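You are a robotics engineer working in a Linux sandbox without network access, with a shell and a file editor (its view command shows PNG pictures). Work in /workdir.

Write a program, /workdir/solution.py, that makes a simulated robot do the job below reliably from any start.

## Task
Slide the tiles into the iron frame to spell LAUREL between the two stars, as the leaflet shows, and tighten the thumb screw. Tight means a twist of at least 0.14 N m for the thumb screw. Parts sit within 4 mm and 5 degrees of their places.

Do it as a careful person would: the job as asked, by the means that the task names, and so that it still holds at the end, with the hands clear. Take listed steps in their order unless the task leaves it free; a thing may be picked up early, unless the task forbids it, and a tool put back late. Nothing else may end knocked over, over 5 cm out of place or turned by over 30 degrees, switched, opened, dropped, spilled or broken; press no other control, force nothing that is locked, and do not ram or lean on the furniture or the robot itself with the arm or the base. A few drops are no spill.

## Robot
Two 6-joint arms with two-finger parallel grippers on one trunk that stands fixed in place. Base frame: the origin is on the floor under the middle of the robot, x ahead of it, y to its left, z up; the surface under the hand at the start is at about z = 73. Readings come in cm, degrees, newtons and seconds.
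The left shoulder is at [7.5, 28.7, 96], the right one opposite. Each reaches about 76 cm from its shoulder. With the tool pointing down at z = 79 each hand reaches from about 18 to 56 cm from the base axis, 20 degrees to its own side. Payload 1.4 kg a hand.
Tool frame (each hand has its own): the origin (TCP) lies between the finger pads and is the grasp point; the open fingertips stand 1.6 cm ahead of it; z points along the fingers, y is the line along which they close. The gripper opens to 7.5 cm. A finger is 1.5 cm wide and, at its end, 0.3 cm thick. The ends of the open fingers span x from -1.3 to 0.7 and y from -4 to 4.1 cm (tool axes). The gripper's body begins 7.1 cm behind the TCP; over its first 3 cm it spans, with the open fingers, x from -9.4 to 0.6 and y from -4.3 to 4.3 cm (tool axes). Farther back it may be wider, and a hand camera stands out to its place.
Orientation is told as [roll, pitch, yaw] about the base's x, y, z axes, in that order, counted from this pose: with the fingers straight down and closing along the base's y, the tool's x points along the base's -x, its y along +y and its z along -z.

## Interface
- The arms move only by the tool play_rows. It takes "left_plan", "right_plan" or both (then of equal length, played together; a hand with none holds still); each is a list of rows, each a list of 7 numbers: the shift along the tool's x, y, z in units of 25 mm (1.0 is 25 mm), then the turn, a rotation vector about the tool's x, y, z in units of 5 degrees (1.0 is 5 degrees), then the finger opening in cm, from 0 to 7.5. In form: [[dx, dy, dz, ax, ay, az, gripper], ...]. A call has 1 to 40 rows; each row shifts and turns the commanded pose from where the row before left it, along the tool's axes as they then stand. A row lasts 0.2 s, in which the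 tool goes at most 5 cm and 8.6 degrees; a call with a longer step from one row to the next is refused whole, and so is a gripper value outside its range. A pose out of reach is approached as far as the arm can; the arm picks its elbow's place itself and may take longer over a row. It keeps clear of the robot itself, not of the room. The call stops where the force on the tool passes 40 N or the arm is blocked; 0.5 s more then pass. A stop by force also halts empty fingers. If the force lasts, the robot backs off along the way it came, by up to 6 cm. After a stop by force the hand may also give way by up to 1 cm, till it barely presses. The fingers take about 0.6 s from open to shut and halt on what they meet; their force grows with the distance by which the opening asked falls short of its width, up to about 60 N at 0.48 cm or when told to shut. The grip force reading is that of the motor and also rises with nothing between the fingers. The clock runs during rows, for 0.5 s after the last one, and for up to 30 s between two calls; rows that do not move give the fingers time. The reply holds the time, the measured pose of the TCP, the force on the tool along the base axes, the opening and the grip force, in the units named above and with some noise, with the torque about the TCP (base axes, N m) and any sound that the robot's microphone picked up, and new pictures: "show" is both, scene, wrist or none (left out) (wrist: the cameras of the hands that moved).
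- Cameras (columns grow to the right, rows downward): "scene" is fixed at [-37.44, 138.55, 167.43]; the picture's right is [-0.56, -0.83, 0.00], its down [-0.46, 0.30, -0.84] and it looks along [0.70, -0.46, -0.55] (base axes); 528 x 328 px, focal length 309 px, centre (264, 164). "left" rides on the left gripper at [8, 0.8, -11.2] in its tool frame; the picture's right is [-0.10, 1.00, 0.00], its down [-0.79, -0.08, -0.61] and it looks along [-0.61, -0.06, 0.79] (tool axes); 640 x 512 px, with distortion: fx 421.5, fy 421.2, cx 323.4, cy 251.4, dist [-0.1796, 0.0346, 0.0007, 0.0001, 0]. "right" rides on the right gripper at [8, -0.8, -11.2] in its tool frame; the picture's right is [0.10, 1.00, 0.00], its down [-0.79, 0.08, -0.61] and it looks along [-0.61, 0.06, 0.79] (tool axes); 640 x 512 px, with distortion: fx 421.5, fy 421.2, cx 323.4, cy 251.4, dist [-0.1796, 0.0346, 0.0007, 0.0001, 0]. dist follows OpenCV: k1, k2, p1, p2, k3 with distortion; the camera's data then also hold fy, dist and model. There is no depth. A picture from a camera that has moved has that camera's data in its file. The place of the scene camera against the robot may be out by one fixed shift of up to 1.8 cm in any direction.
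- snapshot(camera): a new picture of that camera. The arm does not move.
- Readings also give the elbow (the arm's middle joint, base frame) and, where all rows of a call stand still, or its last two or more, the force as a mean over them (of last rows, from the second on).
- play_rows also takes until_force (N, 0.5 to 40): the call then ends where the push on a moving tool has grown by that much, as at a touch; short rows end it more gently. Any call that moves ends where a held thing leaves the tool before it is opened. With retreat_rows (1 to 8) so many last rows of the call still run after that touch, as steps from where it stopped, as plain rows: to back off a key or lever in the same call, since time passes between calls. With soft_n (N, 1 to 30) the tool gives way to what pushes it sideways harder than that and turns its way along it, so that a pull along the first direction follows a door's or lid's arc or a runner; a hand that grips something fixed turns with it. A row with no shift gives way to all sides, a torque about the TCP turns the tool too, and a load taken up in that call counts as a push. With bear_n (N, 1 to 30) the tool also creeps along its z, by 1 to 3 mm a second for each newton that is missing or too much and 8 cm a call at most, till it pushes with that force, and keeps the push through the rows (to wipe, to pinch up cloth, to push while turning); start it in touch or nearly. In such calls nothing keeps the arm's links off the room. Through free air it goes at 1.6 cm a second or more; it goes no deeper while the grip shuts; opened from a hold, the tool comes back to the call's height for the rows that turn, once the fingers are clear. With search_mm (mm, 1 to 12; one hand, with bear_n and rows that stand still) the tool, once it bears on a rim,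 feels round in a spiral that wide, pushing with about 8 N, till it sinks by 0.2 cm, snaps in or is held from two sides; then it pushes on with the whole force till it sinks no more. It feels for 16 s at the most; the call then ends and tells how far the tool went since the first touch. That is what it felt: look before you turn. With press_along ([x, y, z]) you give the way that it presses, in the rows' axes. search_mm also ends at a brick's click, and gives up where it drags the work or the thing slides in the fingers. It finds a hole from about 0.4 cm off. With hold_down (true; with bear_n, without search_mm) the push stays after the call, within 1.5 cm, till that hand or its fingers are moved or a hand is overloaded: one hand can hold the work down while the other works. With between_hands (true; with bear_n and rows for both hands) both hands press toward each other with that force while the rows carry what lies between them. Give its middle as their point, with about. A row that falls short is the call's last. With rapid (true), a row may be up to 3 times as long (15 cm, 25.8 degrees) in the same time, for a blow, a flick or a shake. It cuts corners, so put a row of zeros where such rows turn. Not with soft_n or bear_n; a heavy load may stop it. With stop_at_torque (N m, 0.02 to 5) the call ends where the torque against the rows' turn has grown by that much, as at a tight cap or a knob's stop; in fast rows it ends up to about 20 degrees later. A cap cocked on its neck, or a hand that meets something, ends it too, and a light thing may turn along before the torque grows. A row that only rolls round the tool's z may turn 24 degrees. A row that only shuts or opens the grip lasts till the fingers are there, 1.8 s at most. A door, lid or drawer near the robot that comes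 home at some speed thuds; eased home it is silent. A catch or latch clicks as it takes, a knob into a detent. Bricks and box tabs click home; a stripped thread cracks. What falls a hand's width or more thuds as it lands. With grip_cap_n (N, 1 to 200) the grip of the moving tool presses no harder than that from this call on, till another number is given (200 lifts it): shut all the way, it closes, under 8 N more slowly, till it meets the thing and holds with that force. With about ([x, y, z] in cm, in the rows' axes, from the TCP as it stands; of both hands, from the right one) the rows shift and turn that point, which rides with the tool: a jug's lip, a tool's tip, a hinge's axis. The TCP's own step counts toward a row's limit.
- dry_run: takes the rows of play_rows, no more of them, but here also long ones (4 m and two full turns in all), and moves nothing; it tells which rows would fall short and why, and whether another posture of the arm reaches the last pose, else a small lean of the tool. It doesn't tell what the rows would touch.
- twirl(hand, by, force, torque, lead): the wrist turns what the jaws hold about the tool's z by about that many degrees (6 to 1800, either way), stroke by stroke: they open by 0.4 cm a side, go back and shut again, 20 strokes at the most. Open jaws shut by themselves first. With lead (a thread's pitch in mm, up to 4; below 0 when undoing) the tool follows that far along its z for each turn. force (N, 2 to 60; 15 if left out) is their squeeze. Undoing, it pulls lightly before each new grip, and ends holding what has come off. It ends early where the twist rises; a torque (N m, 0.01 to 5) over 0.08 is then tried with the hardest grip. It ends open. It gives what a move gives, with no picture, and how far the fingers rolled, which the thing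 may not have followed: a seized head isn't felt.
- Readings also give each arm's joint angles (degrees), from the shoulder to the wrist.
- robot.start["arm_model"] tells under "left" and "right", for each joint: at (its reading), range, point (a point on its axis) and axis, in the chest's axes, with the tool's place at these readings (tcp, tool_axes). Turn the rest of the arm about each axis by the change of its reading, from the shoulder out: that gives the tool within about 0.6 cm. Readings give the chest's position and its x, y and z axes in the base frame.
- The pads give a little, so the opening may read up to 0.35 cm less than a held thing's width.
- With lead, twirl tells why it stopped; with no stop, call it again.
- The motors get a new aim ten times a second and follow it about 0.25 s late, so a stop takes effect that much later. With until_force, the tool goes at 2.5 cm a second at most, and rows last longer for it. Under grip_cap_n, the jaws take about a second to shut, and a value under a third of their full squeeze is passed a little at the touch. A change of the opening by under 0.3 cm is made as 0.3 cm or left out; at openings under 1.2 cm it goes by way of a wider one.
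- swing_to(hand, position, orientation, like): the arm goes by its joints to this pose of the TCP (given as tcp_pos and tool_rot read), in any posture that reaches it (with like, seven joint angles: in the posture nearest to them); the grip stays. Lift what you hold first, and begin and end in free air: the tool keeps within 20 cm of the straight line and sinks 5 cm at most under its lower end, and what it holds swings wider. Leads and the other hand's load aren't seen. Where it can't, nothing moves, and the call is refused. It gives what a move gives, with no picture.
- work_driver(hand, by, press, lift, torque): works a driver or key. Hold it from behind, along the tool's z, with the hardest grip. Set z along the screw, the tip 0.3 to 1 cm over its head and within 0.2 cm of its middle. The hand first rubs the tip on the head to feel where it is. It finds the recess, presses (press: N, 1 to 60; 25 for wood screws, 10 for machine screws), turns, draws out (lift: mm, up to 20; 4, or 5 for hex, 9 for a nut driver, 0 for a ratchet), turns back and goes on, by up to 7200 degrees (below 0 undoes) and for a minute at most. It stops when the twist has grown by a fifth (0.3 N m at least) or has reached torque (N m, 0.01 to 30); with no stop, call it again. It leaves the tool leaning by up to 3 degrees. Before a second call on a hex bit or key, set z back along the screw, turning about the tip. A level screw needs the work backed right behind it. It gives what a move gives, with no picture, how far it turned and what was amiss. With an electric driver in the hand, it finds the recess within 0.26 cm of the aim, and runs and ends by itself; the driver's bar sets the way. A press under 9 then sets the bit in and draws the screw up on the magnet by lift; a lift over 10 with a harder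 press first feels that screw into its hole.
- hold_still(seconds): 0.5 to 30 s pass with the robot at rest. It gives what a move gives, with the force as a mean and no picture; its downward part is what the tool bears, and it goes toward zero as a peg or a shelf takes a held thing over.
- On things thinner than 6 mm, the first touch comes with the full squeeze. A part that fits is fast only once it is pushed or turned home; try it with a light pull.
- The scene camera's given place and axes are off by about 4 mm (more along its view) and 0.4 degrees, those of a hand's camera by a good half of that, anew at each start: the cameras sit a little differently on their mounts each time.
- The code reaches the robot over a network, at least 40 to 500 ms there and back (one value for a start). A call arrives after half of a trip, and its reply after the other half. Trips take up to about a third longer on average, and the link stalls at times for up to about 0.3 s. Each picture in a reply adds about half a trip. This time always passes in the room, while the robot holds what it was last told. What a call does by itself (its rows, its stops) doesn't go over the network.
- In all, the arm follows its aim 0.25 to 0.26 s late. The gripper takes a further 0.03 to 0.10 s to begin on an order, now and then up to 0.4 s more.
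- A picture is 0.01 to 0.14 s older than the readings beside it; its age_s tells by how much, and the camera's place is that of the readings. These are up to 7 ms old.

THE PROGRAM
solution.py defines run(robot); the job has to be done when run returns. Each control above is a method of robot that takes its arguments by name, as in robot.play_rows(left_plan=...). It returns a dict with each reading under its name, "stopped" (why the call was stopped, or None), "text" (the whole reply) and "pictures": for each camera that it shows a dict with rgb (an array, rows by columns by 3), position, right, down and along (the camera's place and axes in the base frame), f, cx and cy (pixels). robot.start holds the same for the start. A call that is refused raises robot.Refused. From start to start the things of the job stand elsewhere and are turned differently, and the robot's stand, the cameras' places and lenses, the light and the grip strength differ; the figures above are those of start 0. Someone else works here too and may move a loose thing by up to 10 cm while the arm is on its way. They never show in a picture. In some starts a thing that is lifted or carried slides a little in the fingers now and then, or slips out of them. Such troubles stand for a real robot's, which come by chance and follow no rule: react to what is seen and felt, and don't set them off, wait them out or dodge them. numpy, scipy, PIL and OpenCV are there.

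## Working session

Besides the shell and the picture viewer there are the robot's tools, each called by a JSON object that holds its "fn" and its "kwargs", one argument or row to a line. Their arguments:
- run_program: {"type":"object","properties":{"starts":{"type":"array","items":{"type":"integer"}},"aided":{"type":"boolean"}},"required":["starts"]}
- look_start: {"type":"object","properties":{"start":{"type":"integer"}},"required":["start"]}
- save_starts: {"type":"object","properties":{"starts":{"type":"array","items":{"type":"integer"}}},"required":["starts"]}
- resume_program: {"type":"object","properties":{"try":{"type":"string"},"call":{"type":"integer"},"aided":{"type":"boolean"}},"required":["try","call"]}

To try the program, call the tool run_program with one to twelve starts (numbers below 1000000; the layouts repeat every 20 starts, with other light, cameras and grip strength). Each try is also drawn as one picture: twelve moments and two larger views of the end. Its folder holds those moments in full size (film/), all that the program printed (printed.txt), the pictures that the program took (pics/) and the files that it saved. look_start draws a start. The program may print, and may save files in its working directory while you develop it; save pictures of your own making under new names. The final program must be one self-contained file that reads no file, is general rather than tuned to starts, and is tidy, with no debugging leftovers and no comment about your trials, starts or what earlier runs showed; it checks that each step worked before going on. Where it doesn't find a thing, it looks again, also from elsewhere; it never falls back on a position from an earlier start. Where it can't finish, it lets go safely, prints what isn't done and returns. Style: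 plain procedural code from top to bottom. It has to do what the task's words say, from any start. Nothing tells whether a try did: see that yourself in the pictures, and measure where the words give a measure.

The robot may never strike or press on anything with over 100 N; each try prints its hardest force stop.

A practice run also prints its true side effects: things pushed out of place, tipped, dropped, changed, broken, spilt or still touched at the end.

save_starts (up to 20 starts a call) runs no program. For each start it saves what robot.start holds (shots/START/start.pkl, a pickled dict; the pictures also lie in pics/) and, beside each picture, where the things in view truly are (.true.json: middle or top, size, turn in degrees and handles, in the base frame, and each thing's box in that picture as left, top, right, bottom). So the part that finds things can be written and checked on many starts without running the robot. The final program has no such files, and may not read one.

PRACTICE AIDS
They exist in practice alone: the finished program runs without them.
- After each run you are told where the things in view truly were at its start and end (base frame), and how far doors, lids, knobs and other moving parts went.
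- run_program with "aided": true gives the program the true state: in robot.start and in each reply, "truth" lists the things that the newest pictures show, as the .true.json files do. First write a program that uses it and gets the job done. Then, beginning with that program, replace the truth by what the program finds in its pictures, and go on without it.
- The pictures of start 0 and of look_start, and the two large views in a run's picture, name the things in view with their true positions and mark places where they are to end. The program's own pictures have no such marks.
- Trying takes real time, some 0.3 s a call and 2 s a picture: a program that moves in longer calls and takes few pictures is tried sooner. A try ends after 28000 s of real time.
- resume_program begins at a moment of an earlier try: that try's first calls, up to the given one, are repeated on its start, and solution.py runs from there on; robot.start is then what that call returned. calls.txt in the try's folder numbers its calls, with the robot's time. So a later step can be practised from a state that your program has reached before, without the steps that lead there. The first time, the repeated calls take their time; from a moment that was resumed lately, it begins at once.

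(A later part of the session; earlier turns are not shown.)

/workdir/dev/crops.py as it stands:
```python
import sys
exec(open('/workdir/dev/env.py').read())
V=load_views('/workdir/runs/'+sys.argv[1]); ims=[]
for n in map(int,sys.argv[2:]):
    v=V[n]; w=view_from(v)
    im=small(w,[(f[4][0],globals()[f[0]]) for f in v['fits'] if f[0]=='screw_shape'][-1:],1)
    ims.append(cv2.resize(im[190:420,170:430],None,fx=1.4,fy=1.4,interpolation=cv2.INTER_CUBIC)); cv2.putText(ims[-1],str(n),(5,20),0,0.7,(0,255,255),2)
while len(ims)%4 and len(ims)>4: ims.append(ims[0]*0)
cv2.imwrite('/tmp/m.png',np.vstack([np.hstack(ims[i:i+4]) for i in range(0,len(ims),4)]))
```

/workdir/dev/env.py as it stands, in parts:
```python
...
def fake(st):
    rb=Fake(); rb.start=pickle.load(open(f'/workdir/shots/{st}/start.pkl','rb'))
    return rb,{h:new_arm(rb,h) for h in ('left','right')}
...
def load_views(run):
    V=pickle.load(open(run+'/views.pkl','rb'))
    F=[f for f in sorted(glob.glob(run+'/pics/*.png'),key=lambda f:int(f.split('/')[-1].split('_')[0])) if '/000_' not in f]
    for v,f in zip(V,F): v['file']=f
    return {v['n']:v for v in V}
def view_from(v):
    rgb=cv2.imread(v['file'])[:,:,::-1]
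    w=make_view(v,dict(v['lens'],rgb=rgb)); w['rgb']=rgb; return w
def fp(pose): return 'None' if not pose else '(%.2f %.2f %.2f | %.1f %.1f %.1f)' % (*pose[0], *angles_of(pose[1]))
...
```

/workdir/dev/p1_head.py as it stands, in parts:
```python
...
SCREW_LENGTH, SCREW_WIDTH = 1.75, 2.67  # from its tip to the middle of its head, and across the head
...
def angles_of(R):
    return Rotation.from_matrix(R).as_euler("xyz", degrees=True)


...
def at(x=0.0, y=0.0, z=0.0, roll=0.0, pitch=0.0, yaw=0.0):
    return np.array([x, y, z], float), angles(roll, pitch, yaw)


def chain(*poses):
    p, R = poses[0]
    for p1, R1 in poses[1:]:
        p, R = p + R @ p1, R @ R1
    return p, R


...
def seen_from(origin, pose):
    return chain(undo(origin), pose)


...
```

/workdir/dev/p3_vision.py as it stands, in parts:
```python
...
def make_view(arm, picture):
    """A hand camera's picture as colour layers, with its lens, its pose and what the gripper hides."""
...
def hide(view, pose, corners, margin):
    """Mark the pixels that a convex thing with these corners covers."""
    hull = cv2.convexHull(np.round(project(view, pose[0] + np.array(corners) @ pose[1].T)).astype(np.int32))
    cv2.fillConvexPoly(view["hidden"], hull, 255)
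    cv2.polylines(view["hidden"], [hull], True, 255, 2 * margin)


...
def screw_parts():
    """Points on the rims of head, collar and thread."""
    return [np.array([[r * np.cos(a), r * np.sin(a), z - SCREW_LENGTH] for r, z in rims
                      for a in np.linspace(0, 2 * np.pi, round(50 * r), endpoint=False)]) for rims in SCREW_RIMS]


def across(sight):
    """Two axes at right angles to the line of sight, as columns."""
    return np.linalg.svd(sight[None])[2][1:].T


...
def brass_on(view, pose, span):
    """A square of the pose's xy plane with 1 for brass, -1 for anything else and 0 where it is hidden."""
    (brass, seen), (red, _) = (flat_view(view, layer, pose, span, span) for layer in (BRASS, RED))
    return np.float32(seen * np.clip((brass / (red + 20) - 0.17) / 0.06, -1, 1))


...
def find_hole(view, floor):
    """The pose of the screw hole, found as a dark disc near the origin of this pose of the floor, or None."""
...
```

{"fn": "resume_program", "kwargs": {
  "try": "014_start12",
  "call": 281,
  "aided": true
}}

```text
start 12: the program ran to its end; ended at 551 s after 97 calls; force stops 0; side effects: sign screw is still touched; picture: runs/029_start12/film.png
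truly, at the start (base frame, cm): star tile middle [56.1, 22.5, 75.6], turned -88.0 degrees; letter l tile middle [45.4, -20.5, 75.6], turned -93.0 degrees; letter a tile middle [56.1, -27.5, 75.6], turned -89.0 degrees; letter u tile middle [45.4, 29.5, 75.6], turned 88.0 degrees; letter r tile middle [56.1, -20.5, 75.6], turned -92.0 degrees; letter e tile middle [45.4, -27.5, 75.6], turned -87.0 degrees; letter l tile middle [56.1, 29.5, 75.6], turned 91.0 degrees; star tile middle [45.4, 22.5, 75.6], turned -91.0 degrees; thumb screw middle [64.4, -24.0, 76.1], turned -90.0 degrees
truly, at the end (base frame, cm): star tile middle [46.9, -10.6, 75.5], turned -90.0 degrees; letter l tile middle [46.9, 10.5, 75.5], turned -90.0 degrees; letter a tile middle [46.8, 7.0, 75.5], turned -90.0 degrees; letter u tile middle [46.8, 3.5, 75.5], turned -90.0 degrees; letter r tile middle [46.9, 0.0, 75.5], turned -90.0 degrees; letter e tile middle [46.8, -3.5, 75.5], turned -90.0 degrees; letter l tile middle [46.9, -7.0, 75.5], turned -90.0 degrees; star tile middle [46.9, 14.0, 75.5], turned -90.0 degrees; thumb screw middle [47.0, -13.0, 77.6], turned -74.0 degrees; iron frame middle [46.9, 1.0, 75.3], turned -90.0 degrees; tile work board middle [55.4, 1.0, 74.2], turned -90.0 degrees; house sign leaflet middle [82.9, -37.5, 86.3], turned -90.0 degrees
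5 | 1.8 37.4 0.3) hole [-0.09 -2.58 -0.7 ] hand [-2.52 -4.46  1.8 ] Fz 0.1 s:0.77/72 t:0.94/68 [([46.5, -13.3, 76.7], -74.0, 2, [75.4, 77.9])]
DOWN
[74 538s] measure_site tip [-0.28  0.24  0.13] held (0.42 0.02 0.21 | 2.0 37.3 0.3) hole [-0.09 -2.58 -0.7 ] hand [-2.58 -4.35  1.65] Fz 0.0 s:0.81/75 t:0.99/68 [([46.4, -13.3, 76.5], -74.0, 2, [75.3, 77.8])]
[76 540s] measure_site tip [-0.17  0.22  0.13] held (0.40 0.01 0.25 | 1.8 37.8 0.3) hole [-0.09 -2.58 -0.7 ] hand [-2.46 -4.39  1.66] Fz 1.5 s:0.73/68 t:0.96/67 [([46.6, -13.2, 76.5], -74.0, 2, [75.2, 77.8])]
[78 541s] measure_site tip [-0.16  0.29  0.04] held (0.40 0.01 0.25 | 2.1 37.7 0.3) hole [-0.09 -2.58 -0.7 ] hand [-2.44 -4.3   1.55] Fz 0.4 s:0.85/80 t:0.97/65 [([46.5, -13.2, 76.4], -74.0, 2, [75.2, 77.7])]
[80 542s] measure_site tip [-0.08  0.32  0.04] held (0.39 0.01 0.25 | 1.9 38.2 0.3) hole [-0.09 -2.58 -0.7 ] hand [-2.34 -4.32  1.55] Fz 1.6 s:0.70/66 t:0.97/66 [([46.6, -13.1, 76.4], -74.0, 2, [75.2, 77.7])]
[82 543s] measure_site tip None held (0.39 0.01 0.25 | 1.9 38.2 0.3) hole [-0.09 -2.58 -0.7 ] hand [-2.27 -4.38  1.44] Fz 1.1 s:0.60/57 [([46.9, -13.1, 76.2], -74.0, 0, [75.0, 77.5])]
[84 544s] measure_site tip None held (0.39 0.01 0.25 | 1.9 38.2 0.3) hole [-0.09 -2.58 -0.7 ] hand [-2.26 -4.34  1.45] Fz 3.4 s:0.57/54 [([46.9, -13.1, 76.2], -74.0, 0, [75.0, 77.5])]
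[86 545s] measure_site tip None held (0.39 0.01 0.25 | 1.9 38.2 0.3) hole [-0.09 -2.58 -0.7 ] hand [-2.26 -4.34  1.42] Fz 4.8 s:0.55/51 [([46.9, -13.1, 76.2], -74.0, 0, [75.0, 77.4])]
[88 546s] measure_site tip None held (0.39 0.01 0.25 | 1.9 38.2 0.3) hole [-0.09 -2.58 -0.7 ] hand [-2.26 -4.37  1.4 ] Fz 5.9 s:0.57/54 [([46.9, -13.1, 76.2], -74.0, 0, [75.0, 77.4])]
OUT
[90 547s] measure_site tip None held (0.39 0.01 0.25 | 1.9 38.2 0.3) hole [-0.09 -2.58 -0.7 ] hand [-2.25 -4.37  1.41] Fz 6.1 s:0.52/49 [([46.9, -13.1, 76.2], -75.0, 0, [75.0, 77.4])]
[92 548s] measure_site tip None held (0.39 0.01 0.25 | 1.9 38.2 0.3) hole [-0.09 -2.58 -0.7 ] hand [-2.25 -4.36  1.4 ] Fz 7.1 s:0.59/56 [([46.9, -13.1, 76.2], -75.0, 0, [75.0, 77.4])]
[94 549s] measure_site tip None held (0.39 0.01 0.25 | 1.9 38.2 0.3) hole [-0.09 -2.58 -0.7 ] hand [-2.23 -4.42  1.41] Fz 6.8 s:0.63/59 [([46.9, -13.1, 76.2], -75.0, 0, [75.0, 77.5])]
[96 550s] measure_site tip [ 0.21  0.12 -0.16] held (0.60 0.03 -0.11 | 2.7 38.0 0.3) hole [-0.09 -2.58 -0.7 ] hand [-2.24 -4.41  1.41] Fz 7.3 s:0.67/64 t:0.93/64 [([46.9, -13.1, 76.2], -74.0, 0, [75.0, 77.5])]
[97 551s] END
```

```bash
cd /workdir/runs && cut -c1-230 029_start12/printed.txt | sed 's/measure_site //' | head -70
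```

```text
[2 485s] find_screw (64.32 -24.38 76.48 | -3.5 1.7 -0.1) (0, 0):4.90 (51, 210):4.74 (51, 270):4.72 (90, 210):4.72 s:0.82/74 [([64.4, -24.0, 76.1], -90.0, 0, [74.9, 77.3])]
[4 490s] find_screw (64.51 -24.05 76.89 | -1.1 2.1 -0.0) (0, 0):9.54 (51, 210):9.16 (90, 210):9.10 (90, 30):9.09 s:0.80/72 [([64.4, -24.0, 76.1], -90.0, 0, [74.9, 77.3])]
[6 492s] fit_screw pick_screw (64.52 -23.99 76.88 | -0.1 2.1 5.8) hand-in-screw (-2.35 -0.26 2.14 | 0.1 -38.0 -0.4) w 5.10 s:0.84/76 [([64.4, -24.0, 76.1], -90.0, 0, [74.9, 77.3])]
[8 494s] fit_screw pick_screw (64.51 -23.89 76.84 | -0.9 1.6 5.8) hand-in-screw (-0.31 -0.26 -0.70 | 1.1 -37.4 -0.8) w 5.10 s:0.76/71 [([64.4, -24.0, 76.1], -90.0, 0, [74.9, 77.3])]
[10 495s] fit_screw pick_screw (64.44 -23.89 76.84 | -0.6 1.8 5.8) hand-in-screw (-0.12 -0.24 -0.58 | 0.8 -37.8 -0.6) w 5.10 s:0.77/72 [([64.4, -24.0, 76.1], -90.0, 0, [74.9, 77.3])]
[13 499s] fit_screw pick_screw (64.11 -24.12 79.05 | 2.3 2.0 5.9) hand-in-screw (-0.13 -0.04 -0.49 | -2.9 -37.3 1.6) w 2.67 s:0.90/85 [([63.9, -24.1, 78.2], -91.0, 3, [76.9, 79.6])]
[15 503s] tip [-0.47 -1.47  1.45] held (0.42 0.02 0.29 | 2.3 37.1 0.2) hole [-0.09 -2.58 -0.7 ] hand [-2.33 -5.97  2.88] Fz -1.3 s:0.83/77 t:0.93/98 [([47.1, -14.6, 77.7], -75.0, 1, [76.5, 79.0])]
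[17 506s] tip [-0.14 -0.51  0.4 ] held (0.41 0.02 0.31 | 2.3 37.0 0.2) hole [-0.09 -2.58 -0.7 ] hand [-2.1  -5.02  1.79] Fz -0.7 s:0.81/75 t:0.96/75 [([47.0, -13.7, 76.7], -74.0, 1, [75.5, 78.0])]
ASIDE
[19 507s] tip [-0.17 -0.46  0.4 ] held (0.40 0.01 0.32 | 2.2 37.3 0.2) hole [-0.09 -2.58 -0.7 ] hand [-2.09 -4.93  1.78] Fz 1.5 s:0.73/68 t:0.96/74 [([47.0, -13.6, 76.7], -74.0, 1, [75.5, 78.0])]
[21 508s] tip [-0.1  -0.4   0.38] held (0.44 0.02 0.27 | 2.1 36.7 0.2) hole [-0.09 -2.58 -0.7 ] hand [-2.1  -4.88  1.77] Fz 0.8 s:0.77/72 t:0.92/71 [([47.0, -13.6, 76.7], -74.0, 1, [75.5, 78.0])]
[23 509s] tip [-0.07 -0.28  0.34] held (0.44 0.02 0.26 | 2.3 36.8 0.2) hole [-0.09 -2.58 -0.7 ] hand [-2.14 -4.77  1.76] Fz 0.9 s:0.70/65 t:0.95/71 [([46.9, -13.5, 76.7], -74.0, 1, [75.4, 77.9])]
[25 510s] tip [-0.14 -0.13  0.34] held (0.43 0.02 0.27 | 2.3 37.1 0.2) hole [-0.09 -2.58 -0.7 ] hand [-2.16 -4.64  1.76] Fz 0.1 s:0.69/64 t:0.99/73 [([46.8, -13.3, 76.7], -74.0, 1, [75.4, 77.9])]
[27 511s] tip [-0.18 -0.01  0.25] held (0.41 0.02 0.31 | 2.4 37.4 0.2) hole [-0.09 -2.58 -0.7 ] hand [-2.17 -4.51  1.66] Fz -0.4 s:0.83/77 t:0.97/70 [([46.8, -13.2, 76.6], -74.0, 1, [75.4, 77.8])]
[29 512s] tip [-0.18  0.14  0.27] held (0.40 0.02 0.32 | 2.6 37.1 0.2) hole [-0.09 -2.58 -0.7 ] hand [-2.13 -4.48  1.66] Fz 0.4 s:0.78/73 t:0.99/70 [([46.7, -13.1, 76.6], -74.0, 1, [75.4, 77.8])]
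[31 513s] tip [-0.15  0.13  0.25] held (0.42 0.01 0.29 | 2.4 37.2 0.2) hole [-0.09 -2.58 -0.7 ] hand [-2.16 -4.34  1.66] Fz -0.5 s:0.76/71 t:0.97/69 [([46.7, -13.1, 76.6], -74.0, 1, [75.4, 77.8])]
DOWN
[33 514s] tip [-0.15  0.16  0.2 ] held (0.41 0.02 0.31 | 2.7 37.3 0.2) hole [-0.09 -2.58 -0.7 ] hand [-2.17 -4.34  1.58] Fz 0.2 s:0.79/75 t:0.96/67 [([46.7, -13.1, 76.5], -74.0, 1, [75.3, 77.8])]
[35 515s] tip None held (0.41 0.02 0.31 | 2.7 37.3 0.2) hole [-0.09 -2.58 -0.7 ] hand [-2.07 -4.39  1.47] Fz -0.3 s:0.67/64 [([46.9, -13.1, 76.4], -75.0, 4, [75.0, 77.7])]
[37 516s] tip [ 0.35  0.27 -0.25] held (0.45 0.01 0.16 | 2.7 38.3 0.3) hole [-0.09 -2.58 -0.7 ] hand [-2.06 -4.38  1.37] Fz 0.5 s:0.77/72 t:0.97/65 [([46.9, -13.1, 76.2], -74.0, 0, [75.0, 77.4])]
[39 517s] tip [ 0.33  0.26 -0.24] held (0.45 0.02 0.14 | 2.6 38.1 0.3) hole [-0.09 -2.58 -0.7 ] hand [-2.07 -4.34  1.35] Fz 3.7 s:0.71/67 t:1.00/67 [([46.9, -13.1, 76.2], -74.0, 0, [75.0, 77.5])]
[41 518s] tip [ 0.27  0.25 -0.21] held (0.44 0.01 0.17 | 2.6 38.6 0.3) hole [-0.09 -2.58 -0.7 ] hand [-2.06 -4.37  1.34] Fz 3.0 s:0.67/63 t:0.97/66 [([46.9, -13.1, 76.2], -74.0, 0, [75.0, 77.5])]
[43 519s] tip [ 0.26  0.24 -0.21] held (0.43 0.01 0.19 | 2.4 38.5 0.3) hole [-0.09 -2.58 -0.7 ] hand [-2.06 -4.37  1.32] Fz 5.9 s:0.71/67 t:0.97/65 [([46.9, -13.1, 76.2], -74.0, 0, [75.0, 77.4])]
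[45 520s] tip [ 0.27  0.25 -0.21] held (0.44 0.02 0.17 | 2.7 38.4 0.3) hole [-0.09 -2.58 -0.7 ] hand [-2.05 -4.38  1.32] Fz 6.6 s:0.71/67 t:1.00/67 [([46.9, -13.1, 76.2], -74.0, 0, [75.0, 77.4])]
[47 521s] tip [ 0.19  0.23 -0.18] held (0.42 0.01 0.21 | 2.6 38.7 0.3) hole [-0.09 -2.58 -0.7 ] hand [-2.05 -4.36  1.32] Fz 6.9 s:0.71/67 t:0.97/66 [([46.9, -13.1, 76.2], -74.0, 0, [75.0, 77.4])]
OUT
[49 522s] tip [ 0.19  0.23 -0.19] held (0.42 0.01 0.20 | 2.5 38.7 0.3) hole [-0.09 -2.58 -0.7 ] hand [-2.04 -4.37  1.32] Fz 8.5 s:0.72/68 t:1.00/69 [([46.9, -13.1, 76.2], -75.0, 0, [75.0, 77.4])]
[51 524s] tip [ 0.27  0.24 -0.21] held (0.45 0.02 0.15 | 2.4 38.3 0.3) hole [-0.09 -2.58 -0.7 ] hand [-2.04 -4.36  1.32] Fz 8.1 s:0.66/62 t:1.00/68 [([46.9, -13.1, 76.2], -75.0, 0, [75.0, 77.4])]
[53 524s] tip [ 0.27  0.25 -0.21] held (0.45 0.02 0.14 | 2.9 38.3 0.3) hole [-0.09 -2.58 -0.7 ] hand [-2.01 -4.37  1.3 ] Fz 8.4 s:0.77/72 t:0.97/67 [([46.9, -13.1, 76.2], -75.0, 0, [75.0, 77.4])]
[55 526s] tip [ 0.29  0.23 -0.21] held (0.47 0.02 0.12 | 2.3 38.1 0.3) hole [-0.09 -2.58 -0.7 ] hand [-2.  -4.4  1.3] Fz 9.3 s:0.80/75 t:1.00/69 [([46.9, -13.1, 76.2], -75.0, 0, [75.0, 77.5])]
[58 530s] tip [-0.27 -0.42  0.32] held (0.41 0.02 0.23 | 1.9 37.5 0.3) hole [-0.09 -2.58 -0.7 ] hand [-2.49 -5.1   1.82] Fz 0.8 s:0.83/77 t:1.00/76 [([46.7, -13.8, 76.7], -75.0, 2, [75.4, 78.0])]
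ASIDE
[60 531s] tip [-0.19 -0.4   0.29] held (0.43 0.02 0.20 | 1.8 37.3 0.3) hole [-0.09 -2.58 -0.7 ] hand [-2.49 -5.04  1.82] Fz 0.9 s:0.87/81 t:0.97/74 [([46.7, -13.8, 76.7], -75.0, 2, [75.4, 77.9])]
[62 532s] tip [-0.25 -0.39  0.3 ] held (0.42 0.02 0.21 | 1.9 37.5 0.3) hole [-0.09 -2.58 -0.7 ] hand [-2.5  -5.    1.83] Fz -0.1 s:0.87/81 t:0.96/73 [([46.7, -13.8, 76.7], -75.0, 2, [75.4, 77.9])]
[64 533s] tip [-0.19 -0.13  0.28] held (0.44 0.02 0.18 | 2.4 37.1 0.2) hole [-0.09 -2.58 -0.7 ] hand [-2.5  -4.75  1.82] Fz 0.5 s:0.72/67 t:0.97/72 [([46.6, -13.6, 76.7], -75.0, 2, [75.4, 77.9])]
[66 534s] tip [-0.24 -0.11  0.27] held (0.41 0.02 0.23 | 2.0 37.5 0.3) hole [-0.09 -2.58 -0.7 ] hand [-2.51 -4.75  1.81] Fz -0.7 s:0.84/78 t:0.97/71 [([46.6, -13.6, 76.7], -75.0, 2, [75.4, 77.9])]
[68 535s] tip [-0.28 -0.03  0.29] held (0.41 0.01 0.23 | 1.8 37.6 0.3) hole [-0.09 -2.58 -0.7 ] hand [-2.52 -4.61  1.83] Fz -0.4 s:0.80/74 t:0.99/72 [([46.6, -13.5, 76.7], -75.0, 2, [75.4, 77.9])]
[70 536s] tip [-0.28  0.1   0.3 ] held (0.41 0.02 0.22 | 1.8 37.2 0.3) hole [-0.09 -2.58 -0.7 ] hand [-2.52 -4.46  1.81] Fz -0.4 s:0.81/75 t:0.97/70 [([46.5, -13.3, 76.7], -74.0, 2, [75.4, 77.9])]
[72 538s] tip [-0.31  0.1   0.31] held (0.39 0.01 0.25 | 1.8 37.4 0.3) hole [-0.09 -2.58 -0.7 ] hand [-2.52 -4.46  1.8 ] Fz 0.1 s:0.77/72 t:0.94/68 [([46.5, -13.3, 76.7], -74.0, 2, [75.4, 77.9])]
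DOWN
[74 538s] tip [-0.28  0.24  0.13] held (0.42 0.02 0.21 | 2.0 37.3 0.3) hole [-0.09 -2.58 -0.7 ] hand [-2.58 -4.35  1.65] Fz 0.0 s:0.81/75 t:0.99/68 [([46.4, -13.3, 76.5], -74.0, 2, [75.3, 77.8])]
[76 540s] tip [-0.17  0.22  0.13] held (0.40 0.01 0.25 | 1.8 37.8 0.3) hole [-0.09 -2.58 -0.7 ] hand [-2.46 -4.39  1.66] Fz 1.5 s:0.73/68 t:0.96/67 [([46.6, -13.2, 76.5], -74.0, 2, [75.2, 77.8])]
[78 541s] tip [-0.16  0.29  0.04] held (0.40 0.01 0.25 | 2.1 37.7 0.3) hole [-0.09 -2.58 -0.7 ] hand [-2.44 -4.3   1.55] Fz 0.4 s:0.85/80 t:0.97/65 [([46.5, -13.2, 76.4], -74.0, 2, [75.2, 77.7])]
[80 542s] tip [-0.08  0.32  0.04] held (0.39 0.01 0.25 | 1.9 38.2 0.3) hole [-0.09 -2.58 -0.7 ] hand [-2.34 -4.32  1.55] Fz 1.6 s:0.70/66 t:0.97/66 [([46.6, -13.1, 76.4], -74.0, 2, [75.2, 77.7])]
[82 543s] tip None held (0.39 0.01 0.25 | 1.9 38.2 0.3) hole [-0.09 -2.58 -0.7 ] hand [-2.27 -4.38  1.44] Fz 1.1 s:0.60/57 [([46.9, -13.1, 76.2], -74.0, 0, [75.0, 77.5])]
[84 544s] tip None held (0.39 0.01 0.25 | 1.9 38.2 0.3) hole [-0.09 -2.58 -0.7 ] hand [-2.26 -4.34  1.45] Fz 3.4 s:0.57/54 [([46.9, -13.1, 76.2], -74.0, 0, [75.0, 77.5])]
[86 545s] tip None held (0.39 0.01 0.25 | 1.9 38.2 0.3) hole [-0.09 -2.58 -0.7 ] hand [-2.26 -4.34  1.42] Fz 4.8 s:0.55/51 [([46.9, -13.1, 76.2], -74.0, 0, [75.0, 77.4])]
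[88 546s] tip None held (0.39 0.01 0.25 | 1.9 38.2 0.3) hole [-0.09 -2.58 -0.7 ] hand [-2.26 -4.37  1.4 ] Fz 5.9 s:0.57/54 [([46.9, -13.1, 76.2], -74.0, 0, [75.0, 77.4])]
OUT
[90 547s] tip None held (0.39 0.01 0.25 | 1.9 38.2 0.3) hole [-0.09 -2.58 -0.7 ] hand [-2.25 -4.37  1.41] Fz 6.1 s:0.52/49 [([46.9, -13.1, 76.2], -75.0, 0, [75.0, 77.4])]
[92 548s] tip None held (0.39 0.01 0.25 | 1.9 38.2 0.3) hole [-0.09 -2.58 -0.7 ] hand [-2.25 -4.36  1.4 ] Fz 7.1 s:0.59/56 [([46.9, -13.1, 76.2], -75.0, 0, [75.0, 77.4])]
[94 549s] tip None held (0.39 0.01 0.25 | 1.9 38.2 0.3) hole [-0.09 -2.58 -0.7 ] hand [-2.23 -4.42  1.41] Fz 6.8 s:0.63/59 [([46.9, -13.1, 76.2], -75.0, 0, [75.0, 77.5])]
[96 550s] tip [ 0.21  0.12 -0.16] held (0.60 0.03 -0.11 | 2.7 38.0 0.3) hole [-0.09 -2.58 -0.7 ] hand [-2.24 -4.41  1.41] Fz 7.3 s:0.67/64 t:0.93/64 [([46.9, -13.1, 76.2], -74.0, 0, [75.0, 77.5])]
[97 551s] END
```

```bash
cd /workdir/runs && python /workdir/dev/crops.py 029_start12 15 17 27 31 35 37 80 84; cat > /tmp/a.py <<'E'
exec(open('/workdir/dev/env.py').read())
V=load_views('/workdir/runs/029_start12')
for n,v in V.items():
    if v['by']!='measure_site': continue
    w=view_from(v); fs=[f for f in v['fits'] if f[0]=='screw_shape'][-1]; ft=[f for f in v['fits'] if f[0]=='tile_shape']
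    s=fs[4][0]
    b=brass_on(dict(w,hidden=w['hidden']*0),(s[0],across(s[0]-w['pose'][0])),np.linspace(-.5,.5,6)).mean()
    if not ft: print(n,'brass',b); continue
    star=ft[-1][4][0]; st=at(*star[0],yaw=angles_of(star[1])[2])
    for part in screw_parts(): hide(w,s,part,1)
    h=find_hole(w,chain(st,at(0,-2.5,-0.7)))
    tip=chain(s,at(z=-SCREW_LENGTH))
    print(n,'brass %.2f'%b,'star',fp(star),'hole',h and seen_from(st,h)[0], h and seen_from(at(*h[0],yaw=22),tip)[0],[t['centre'] for t in v['truth'] if t['name']=='thumb screw'])
E
python /tmp/a.py
```

```text
15 brass 0.70 star (47.22 -10.21 75.86 | -0.2 -0.5 -2.0) hole [-0.09 -2.56 -0.7 ] [-0.46 -1.5   1.45] [[47.1, -14.6, 77.7]]
17 brass 0.68 star (47.13 -10.25 75.82 | -0.3 -0.4 -2.2) hole [-0.06 -2.56 -0.7 ] [-0.17 -0.52  0.4 ] [[47.0, -13.7, 76.7]]
19 brass 0.67 star (47.13 -10.23 75.83 | -0.3 -0.5 -2.3) hole [-0.09 -2.56 -0.7 ] [-0.17 -0.48  0.4 ] [[47.0, -13.6, 76.7]]
21 brass 0.67 star (47.13 -10.23 75.81 | -0.4 -0.4 -2.2) hole [-0.09 -2.56 -0.7 ] [-0.1  -0.42  0.38] [[47.0, -13.6, 76.7]]
23 brass 0.70 star (47.08 -10.26 75.83 | -0.4 -0.5 -2.3) hole [-0.12 -2.56 -0.7 ] [-0.04 -0.31  0.34] [[46.9, -13.5, 76.7]]
25 brass 0.68 star (47.11 -10.26 75.84 | -0.4 -0.5 -2.3) hole [-0.18 -2.59 -0.7 ] [-0.06 -0.16  0.34] [[46.8, -13.3, 76.7]]
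27 brass 0.66 star (47.09 -10.26 75.85 | -0.4 -0.5 -2.4) hole [ 0.   -1.87 -0.7 ] [-0.55 -0.62  0.25] [[46.8, -13.2, 76.6]]
29 brass 0.67 star (47.15 -10.35 75.84 | -0.3 -0.5 -2.5) hole [-0.15 -2.71 -0.7 ] [-0.07  0.23  0.27] [[46.7, -13.1, 76.6]]
31 brass 0.65 star (47.08 -10.25 75.84 | -0.4 -0.6 -2.4) hole [-0.3  -1.93 -0.7 ] [-0.22 -0.55  0.25] [[46.7, -13.1, 76.6]]
33 brass 0.64 star (47.07 -10.26 75.82 | -0.3 -0.5 -2.4) hole [-0.39 -1.9  -0.7 ] [-0.16 -0.59  0.2 ] [[46.7, -13.1, 76.5]]
35 brass 0.35207662
37 brass 0.62 star (46.79 -10.53 75.96 | -0.5 -0.4 -1.7) hole [-0.39 -1.81 -0.7 ] [ 0.32 -0.55 -0.25] [[46.9, -13.1, 76.2]]
39 brass 0.60 star (46.81 -10.48 75.92 | -0.4 -0.3 -1.4) hole [-0.42 -1.84 -0.7 ] [ 0.34 -0.54 -0.24] [[46.9, -13.1, 76.2]]
41 brass 0.62 star (46.83 -10.48 75.90 | -0.3 -0.3 -1.3) hole [-0.39 -1.84 -0.7 ] [ 0.25 -0.55 -0.21] [[46.9, -13.1, 76.2]]
43 brass 0.63 star (46.82 -10.48 75.88 | -0.3 -0.2 -1.2) hole [-0.39 -1.87 -0.7 ] [ 0.25 -0.53 -0.21] [[46.9, -13.1, 76.2]]
45 brass 0.63 star (46.84 -10.48 75.88 | -0.3 -0.3 -1.2) hole [-0.39 -1.84 -0.7 ] [ 0.25 -0.54 -0.21] [[46.9, -13.1, 76.2]]
47 brass 0.62 star (46.86 -10.44 75.86 | -0.2 -0.3 -1.1) hole [-0.39 -1.84 -0.7 ] [ 0.17 -0.56 -0.18] [[46.9, -13.1, 76.2]]
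49 brass 0.62 star (46.88 -10.44 75.86 | -0.2 -0.4 -1.1) hole [-0.42 -1.87 -0.7 ] [ 0.21 -0.55 -0.19] [[46.9, -13.1, 76.2]]
51 brass 0.64 star (46.87 -10.44 75.87 | -0.2 -0.3 -1.1) hole [-0.42 -1.87 -0.7 ] [ 0.29 -0.54 -0.21] [[46.9, -13.1, 76.2]]
53 brass 0.61 star (46.90 -10.43 75.84 | -0.3 -0.3 -1.0) hole [-0.42 -1.87 -0.7 ] [ 0.29 -0.53 -0.21] [[46.9, -13.1, 76.2]]
55 brass 0.63 star (46.92 -10.45 75.84 | -0.3 -0.3 -1.0) hole [-0.39 -1.87 -0.7 ] [ 0.29 -0.54 -0.21] [[46.9, -13.1, 76.2]]
58 brass 0.70 star (46.95 -10.51 75.88 | -0.3 -0.3 -1.2) hole [-0.15 -2.41 -0.7 ] [-0.28 -0.6   0.32] [[46.7, -13.8, 76.7]]
60 brass 0.69 star (46.91 -10.48 75.90 | -0.3 -0.4 -1.2) hole [-0.15 -2.38 -0.7 ] [-0.21 -0.61  0.29] [[46.7, -13.8, 76.7]]
62 brass 0.67 star (46.91 -10.45 75.90 | -0.3 -0.3 -1.1) hole [-0.15 -2.38 -0.7 ] [-0.27 -0.6   0.3 ] [[46.7, -13.8, 76.7]]
64 brass 0.66 star (46.91 -10.44 75.89 | -0.3 -0.3 -1.1) hole [ 0.21 -1.9  -0.7 ] [-0.73 -0.64  0.28] [[46.6, -13.6, 76.7]]
66 brass 0.68 star (46.88 -10.48 75.91 | -0.3 -0.3 -1.1) hole [ 0.18 -1.87 -0.7 ] [-0.76 -0.66  0.27] [[46.6, -13.6, 76.7]]
68 brass 0.67 star (46.89 -10.43 75.91 | -0.3 -0.4 -1.1) hole [ 0.03 -1.87 -0.7 ] [-0.67 -0.64  0.29] [[46.6, -13.5, 76.7]]
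70 brass 0.64 star (46.91 -10.40 75.88 | -0.2 -0.3 -1.1) hole [-0.36 -1.93 -0.7 ] [-0.29 -0.61  0.3 ] [[46.5, -13.3, 76.7]]
72 brass 0.66 star (46.90 -10.41 75.87 | -0.2 -0.3 -1.1) hole [-0.33 -1.93 -0.7 ] [-0.35 -0.59  0.31] [[46.5, -13.3, 76.7]]
74 brass 0.66 star (46.87 -10.43 75.89 | -0.3 -0.4 -1.2) hole [-0.51 -1.9  -0.7 ] [-0.17 -0.56  0.13] [[46.4, -13.3, 76.5]]
76 brass 0.67 star (46.84 -10.49 75.92 | -0.3 -0.3 -1.1) hole [-0.45 -1.87 -0.7 ] [-0.12 -0.58  0.13] [[46.6, -13.2, 76.5]]
78 brass 0.63 star (46.85 -10.46 75.90 | -0.3 -0.3 -1.2) hole [-0.66 -1.9  -0.7 ] [ 0.09 -0.56  0.04] [[46.5, -13.2, 76.4]]
80 brass 0.68 star (46.86 -10.51 75.90 | -0.2 -0.4 -1.2) hole [-0.69 -1.9  -0.7 ] [ 0.2  -0.54  0.04] [[46.6, -13.1, 76.4]]
82 brass 0.46857208
84 brass 0.4404332
86 brass 0.45660675
88 brass 0.4411506
90 brass 0.4625595
92 brass 0.4528032
94 brass 0.4991156
96 brass 0.52 star (47.03 -10.31 75.79 | -0.0 -0.2 -1.9) hole [-0.3 -1.9 -0.7] [ 0.12 -0.58 -0.16] [[46.9, -13.1, 76.2]]
```

View /tmp/m.png

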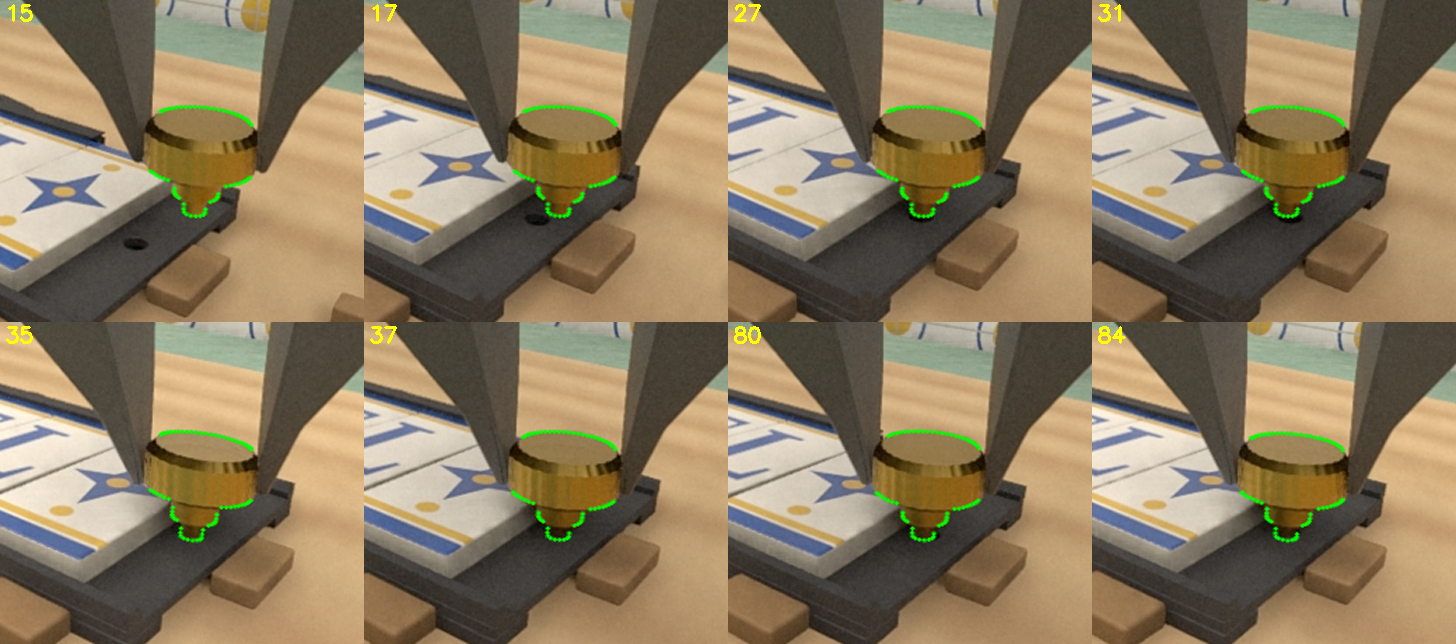

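```bash
cd /workdir/dev && ls ../shots ../shots/0 ../shots/0/pics; cat > /tmp/a.py <<'E'
exec(open('/workdir/dev/env.py').read())
import os
ims=[]
for st in sorted(map(int,os.listdir('/workdir/shots'))):
    rb,arms=fake(st); out=[]
    for h in ('right',):
        pic=rb.start['pictures'][h]; w=make_view(arms[h],pic); rgb=np.asarray(pic['rgb']).astype(float)
        r,g,b=[cv2.GaussianBlur(rgb[...,k],(0,0),1.5) for k in range(3)]
        ratio=(g-1.45*b)/(r+20)
        wood=(r>g*1.1)&(g>b*1.15)&(r>90)&(w['hidden']==0)
        grey=(w['hidden']>0)
        er=cv2.erode(w['hidden'],np.ones((25,25)))>0
        print(st,h,'wood',np.median(rgb[wood],0),'ratio',np.percentile(ratio[wood],[5,50,95]),'gripper',rgb[er].mean(0), rgb[er].mean(0)/rgb[er].mean(), 'p99',np.percentile(rgb.reshape(-1,3),99,axis=0))
        ims.append(cv2.resize(np.asarray(pic['rgb'])[::-1,::-1,::-1],None,fx=.45,fy=.45))
while len(ims)%5: ims.append(ims[0]*0)
cv2.imwrite('/tmp/m.png',np.vstack([np.hstack(ims[i:i+5]) for i in range(0,len(ims),5)]))
E
python /tmp/a.py
```

```text
../shots:
0
1
10
11
12
13
14
15
16
17
18
19
2
3
4
5
6
7
8
9

../shots/0:
pics
start.pkl

../shots/0/pics:
000_left.json
000_left.png
000_left.true.json
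000_right.json
000_right.png
000_right.true.json
000_scene.json
000_scene.png
000_scene.true.json
0 right wood [173. 133.  90.] ratio [-0.11  0.01  0.03] gripper [62.37 60.36 58.02] [1.04 1.   0.96] p99 [243. 237. 234.]
1 right wood [202. 160. 110.] ratio [-0.13 -0.    0.05] gripper [84.36 82.83 80.59] [1.02 1.   0.98] p99 [255. 255. 255.]
2 right wood [150. 117.  82.] ratio [-0.11 -0.01  0.03] gripper [49.84 49.45 49.37] [1.01 1.   1.  ] p99 [216. 215. 220.]
3 right wood [219. 174. 115.] ratio [-0.09  0.02  0.07] gripper [80.21 78.35 72.68] [1.04 1.02 0.94] p99 [251. 255. 253.]
4 right wood [219. 175. 119.] ratio [-0.08  0.01  0.04] gripper [67.2  68.19 62.94] [1.02 1.03 0.95] p99 [238. 230. 224.]
5 right wood [197. 164. 118.] ratio [-0.09 -0.04 -0.  ] gripper [76.09 79.51 82.31] [0.96 1.   1.04] p99 [245. 255. 255.]
6 right wood [165. 130.  83.] ratio [-0.09  0.05  0.08] gripper [61.27 60.17 55.05] [1.04 1.02 0.94] p99 [244. 242. 232.]
7 right wood [175. 135.  86.] ratio [-0.11  0.05  0.08] gripper [54.6  53.32 48.55] [1.05 1.02 0.93] p99 [208. 199. 183.]
8 right wood [167. 132.  89.] ratio [-0.1   0.02  0.05] gripper [62.94 63.38 60.93] [1.01 1.02 0.98] p99 [243. 243. 239.]
9 right wood [194. 159. 112.] ratio [-0.1  -0.03  0.01] gripper [75.8  78.14 78.56] [0.98 1.01 1.01] p99 [255. 255. 255.]
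10 right wood [165. 128.  82.] ratio [-0.06  0.05  0.08] gripper [62.24 60.97 56.64] [1.04 1.02 0.94] p99 [237. 230. 216.]
11 right wood [159. 124.  81.] ratio [-0.1   0.03  0.05] gripper [58.57 57.87 54.54] [1.03 1.02 0.96] p99 [230. 223. 209.]
12 right wood [179. 136.  86.] ratio [-0.04  0.05  0.09] gripper [68.16 64.5  57.93] [1.07 1.02 0.91] p99 [255. 248. 241.]
13 right wood [146. 110.  72.] ratio [-0.13  0.04  0.06] gripper [57.89 55.56 51.48] [1.05 1.01 0.94] p99 [240. 235. 228.]
14 right wood [215. 168. 111.] ratio [-0.08  0.03  0.07] gripper [78.66 76.51 71.19] [1.04 1.01 0.94] p99 [255. 253. 244.]
15 right wood [183. 149. 106.] ratio [-0.1  -0.03  0.01] gripper [71.55 74.25 75.52] [0.97 1.01 1.02] p99 [245. 245. 244.]
16 right wood [173. 132.  86.] ratio [-0.13  0.03  0.07] gripper [59.46 56.44 52.68] [1.06 1.   0.94] p99 [210. 200. 181.]
17 right wood [175. 144. 102.] ratio [-0.09 -0.02  0.01] gripper [69.4  71.08 72.42] [0.98 1.   1.02] p99 [248. 252. 253.]
18 right wood [183. 136.  86.] ratio [-0.12  0.05  0.09] gripper [61.53 56.91 50.57] [1.09 1.01 0.9 ] p99 [255. 244. 235.]
19 right wood [189. 162. 119.] ratio [-0.11 -0.06 -0.01] gripper [63.71 68.46 70.95] [0.94 1.01 1.05] p99 [228. 241. 252.]
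```

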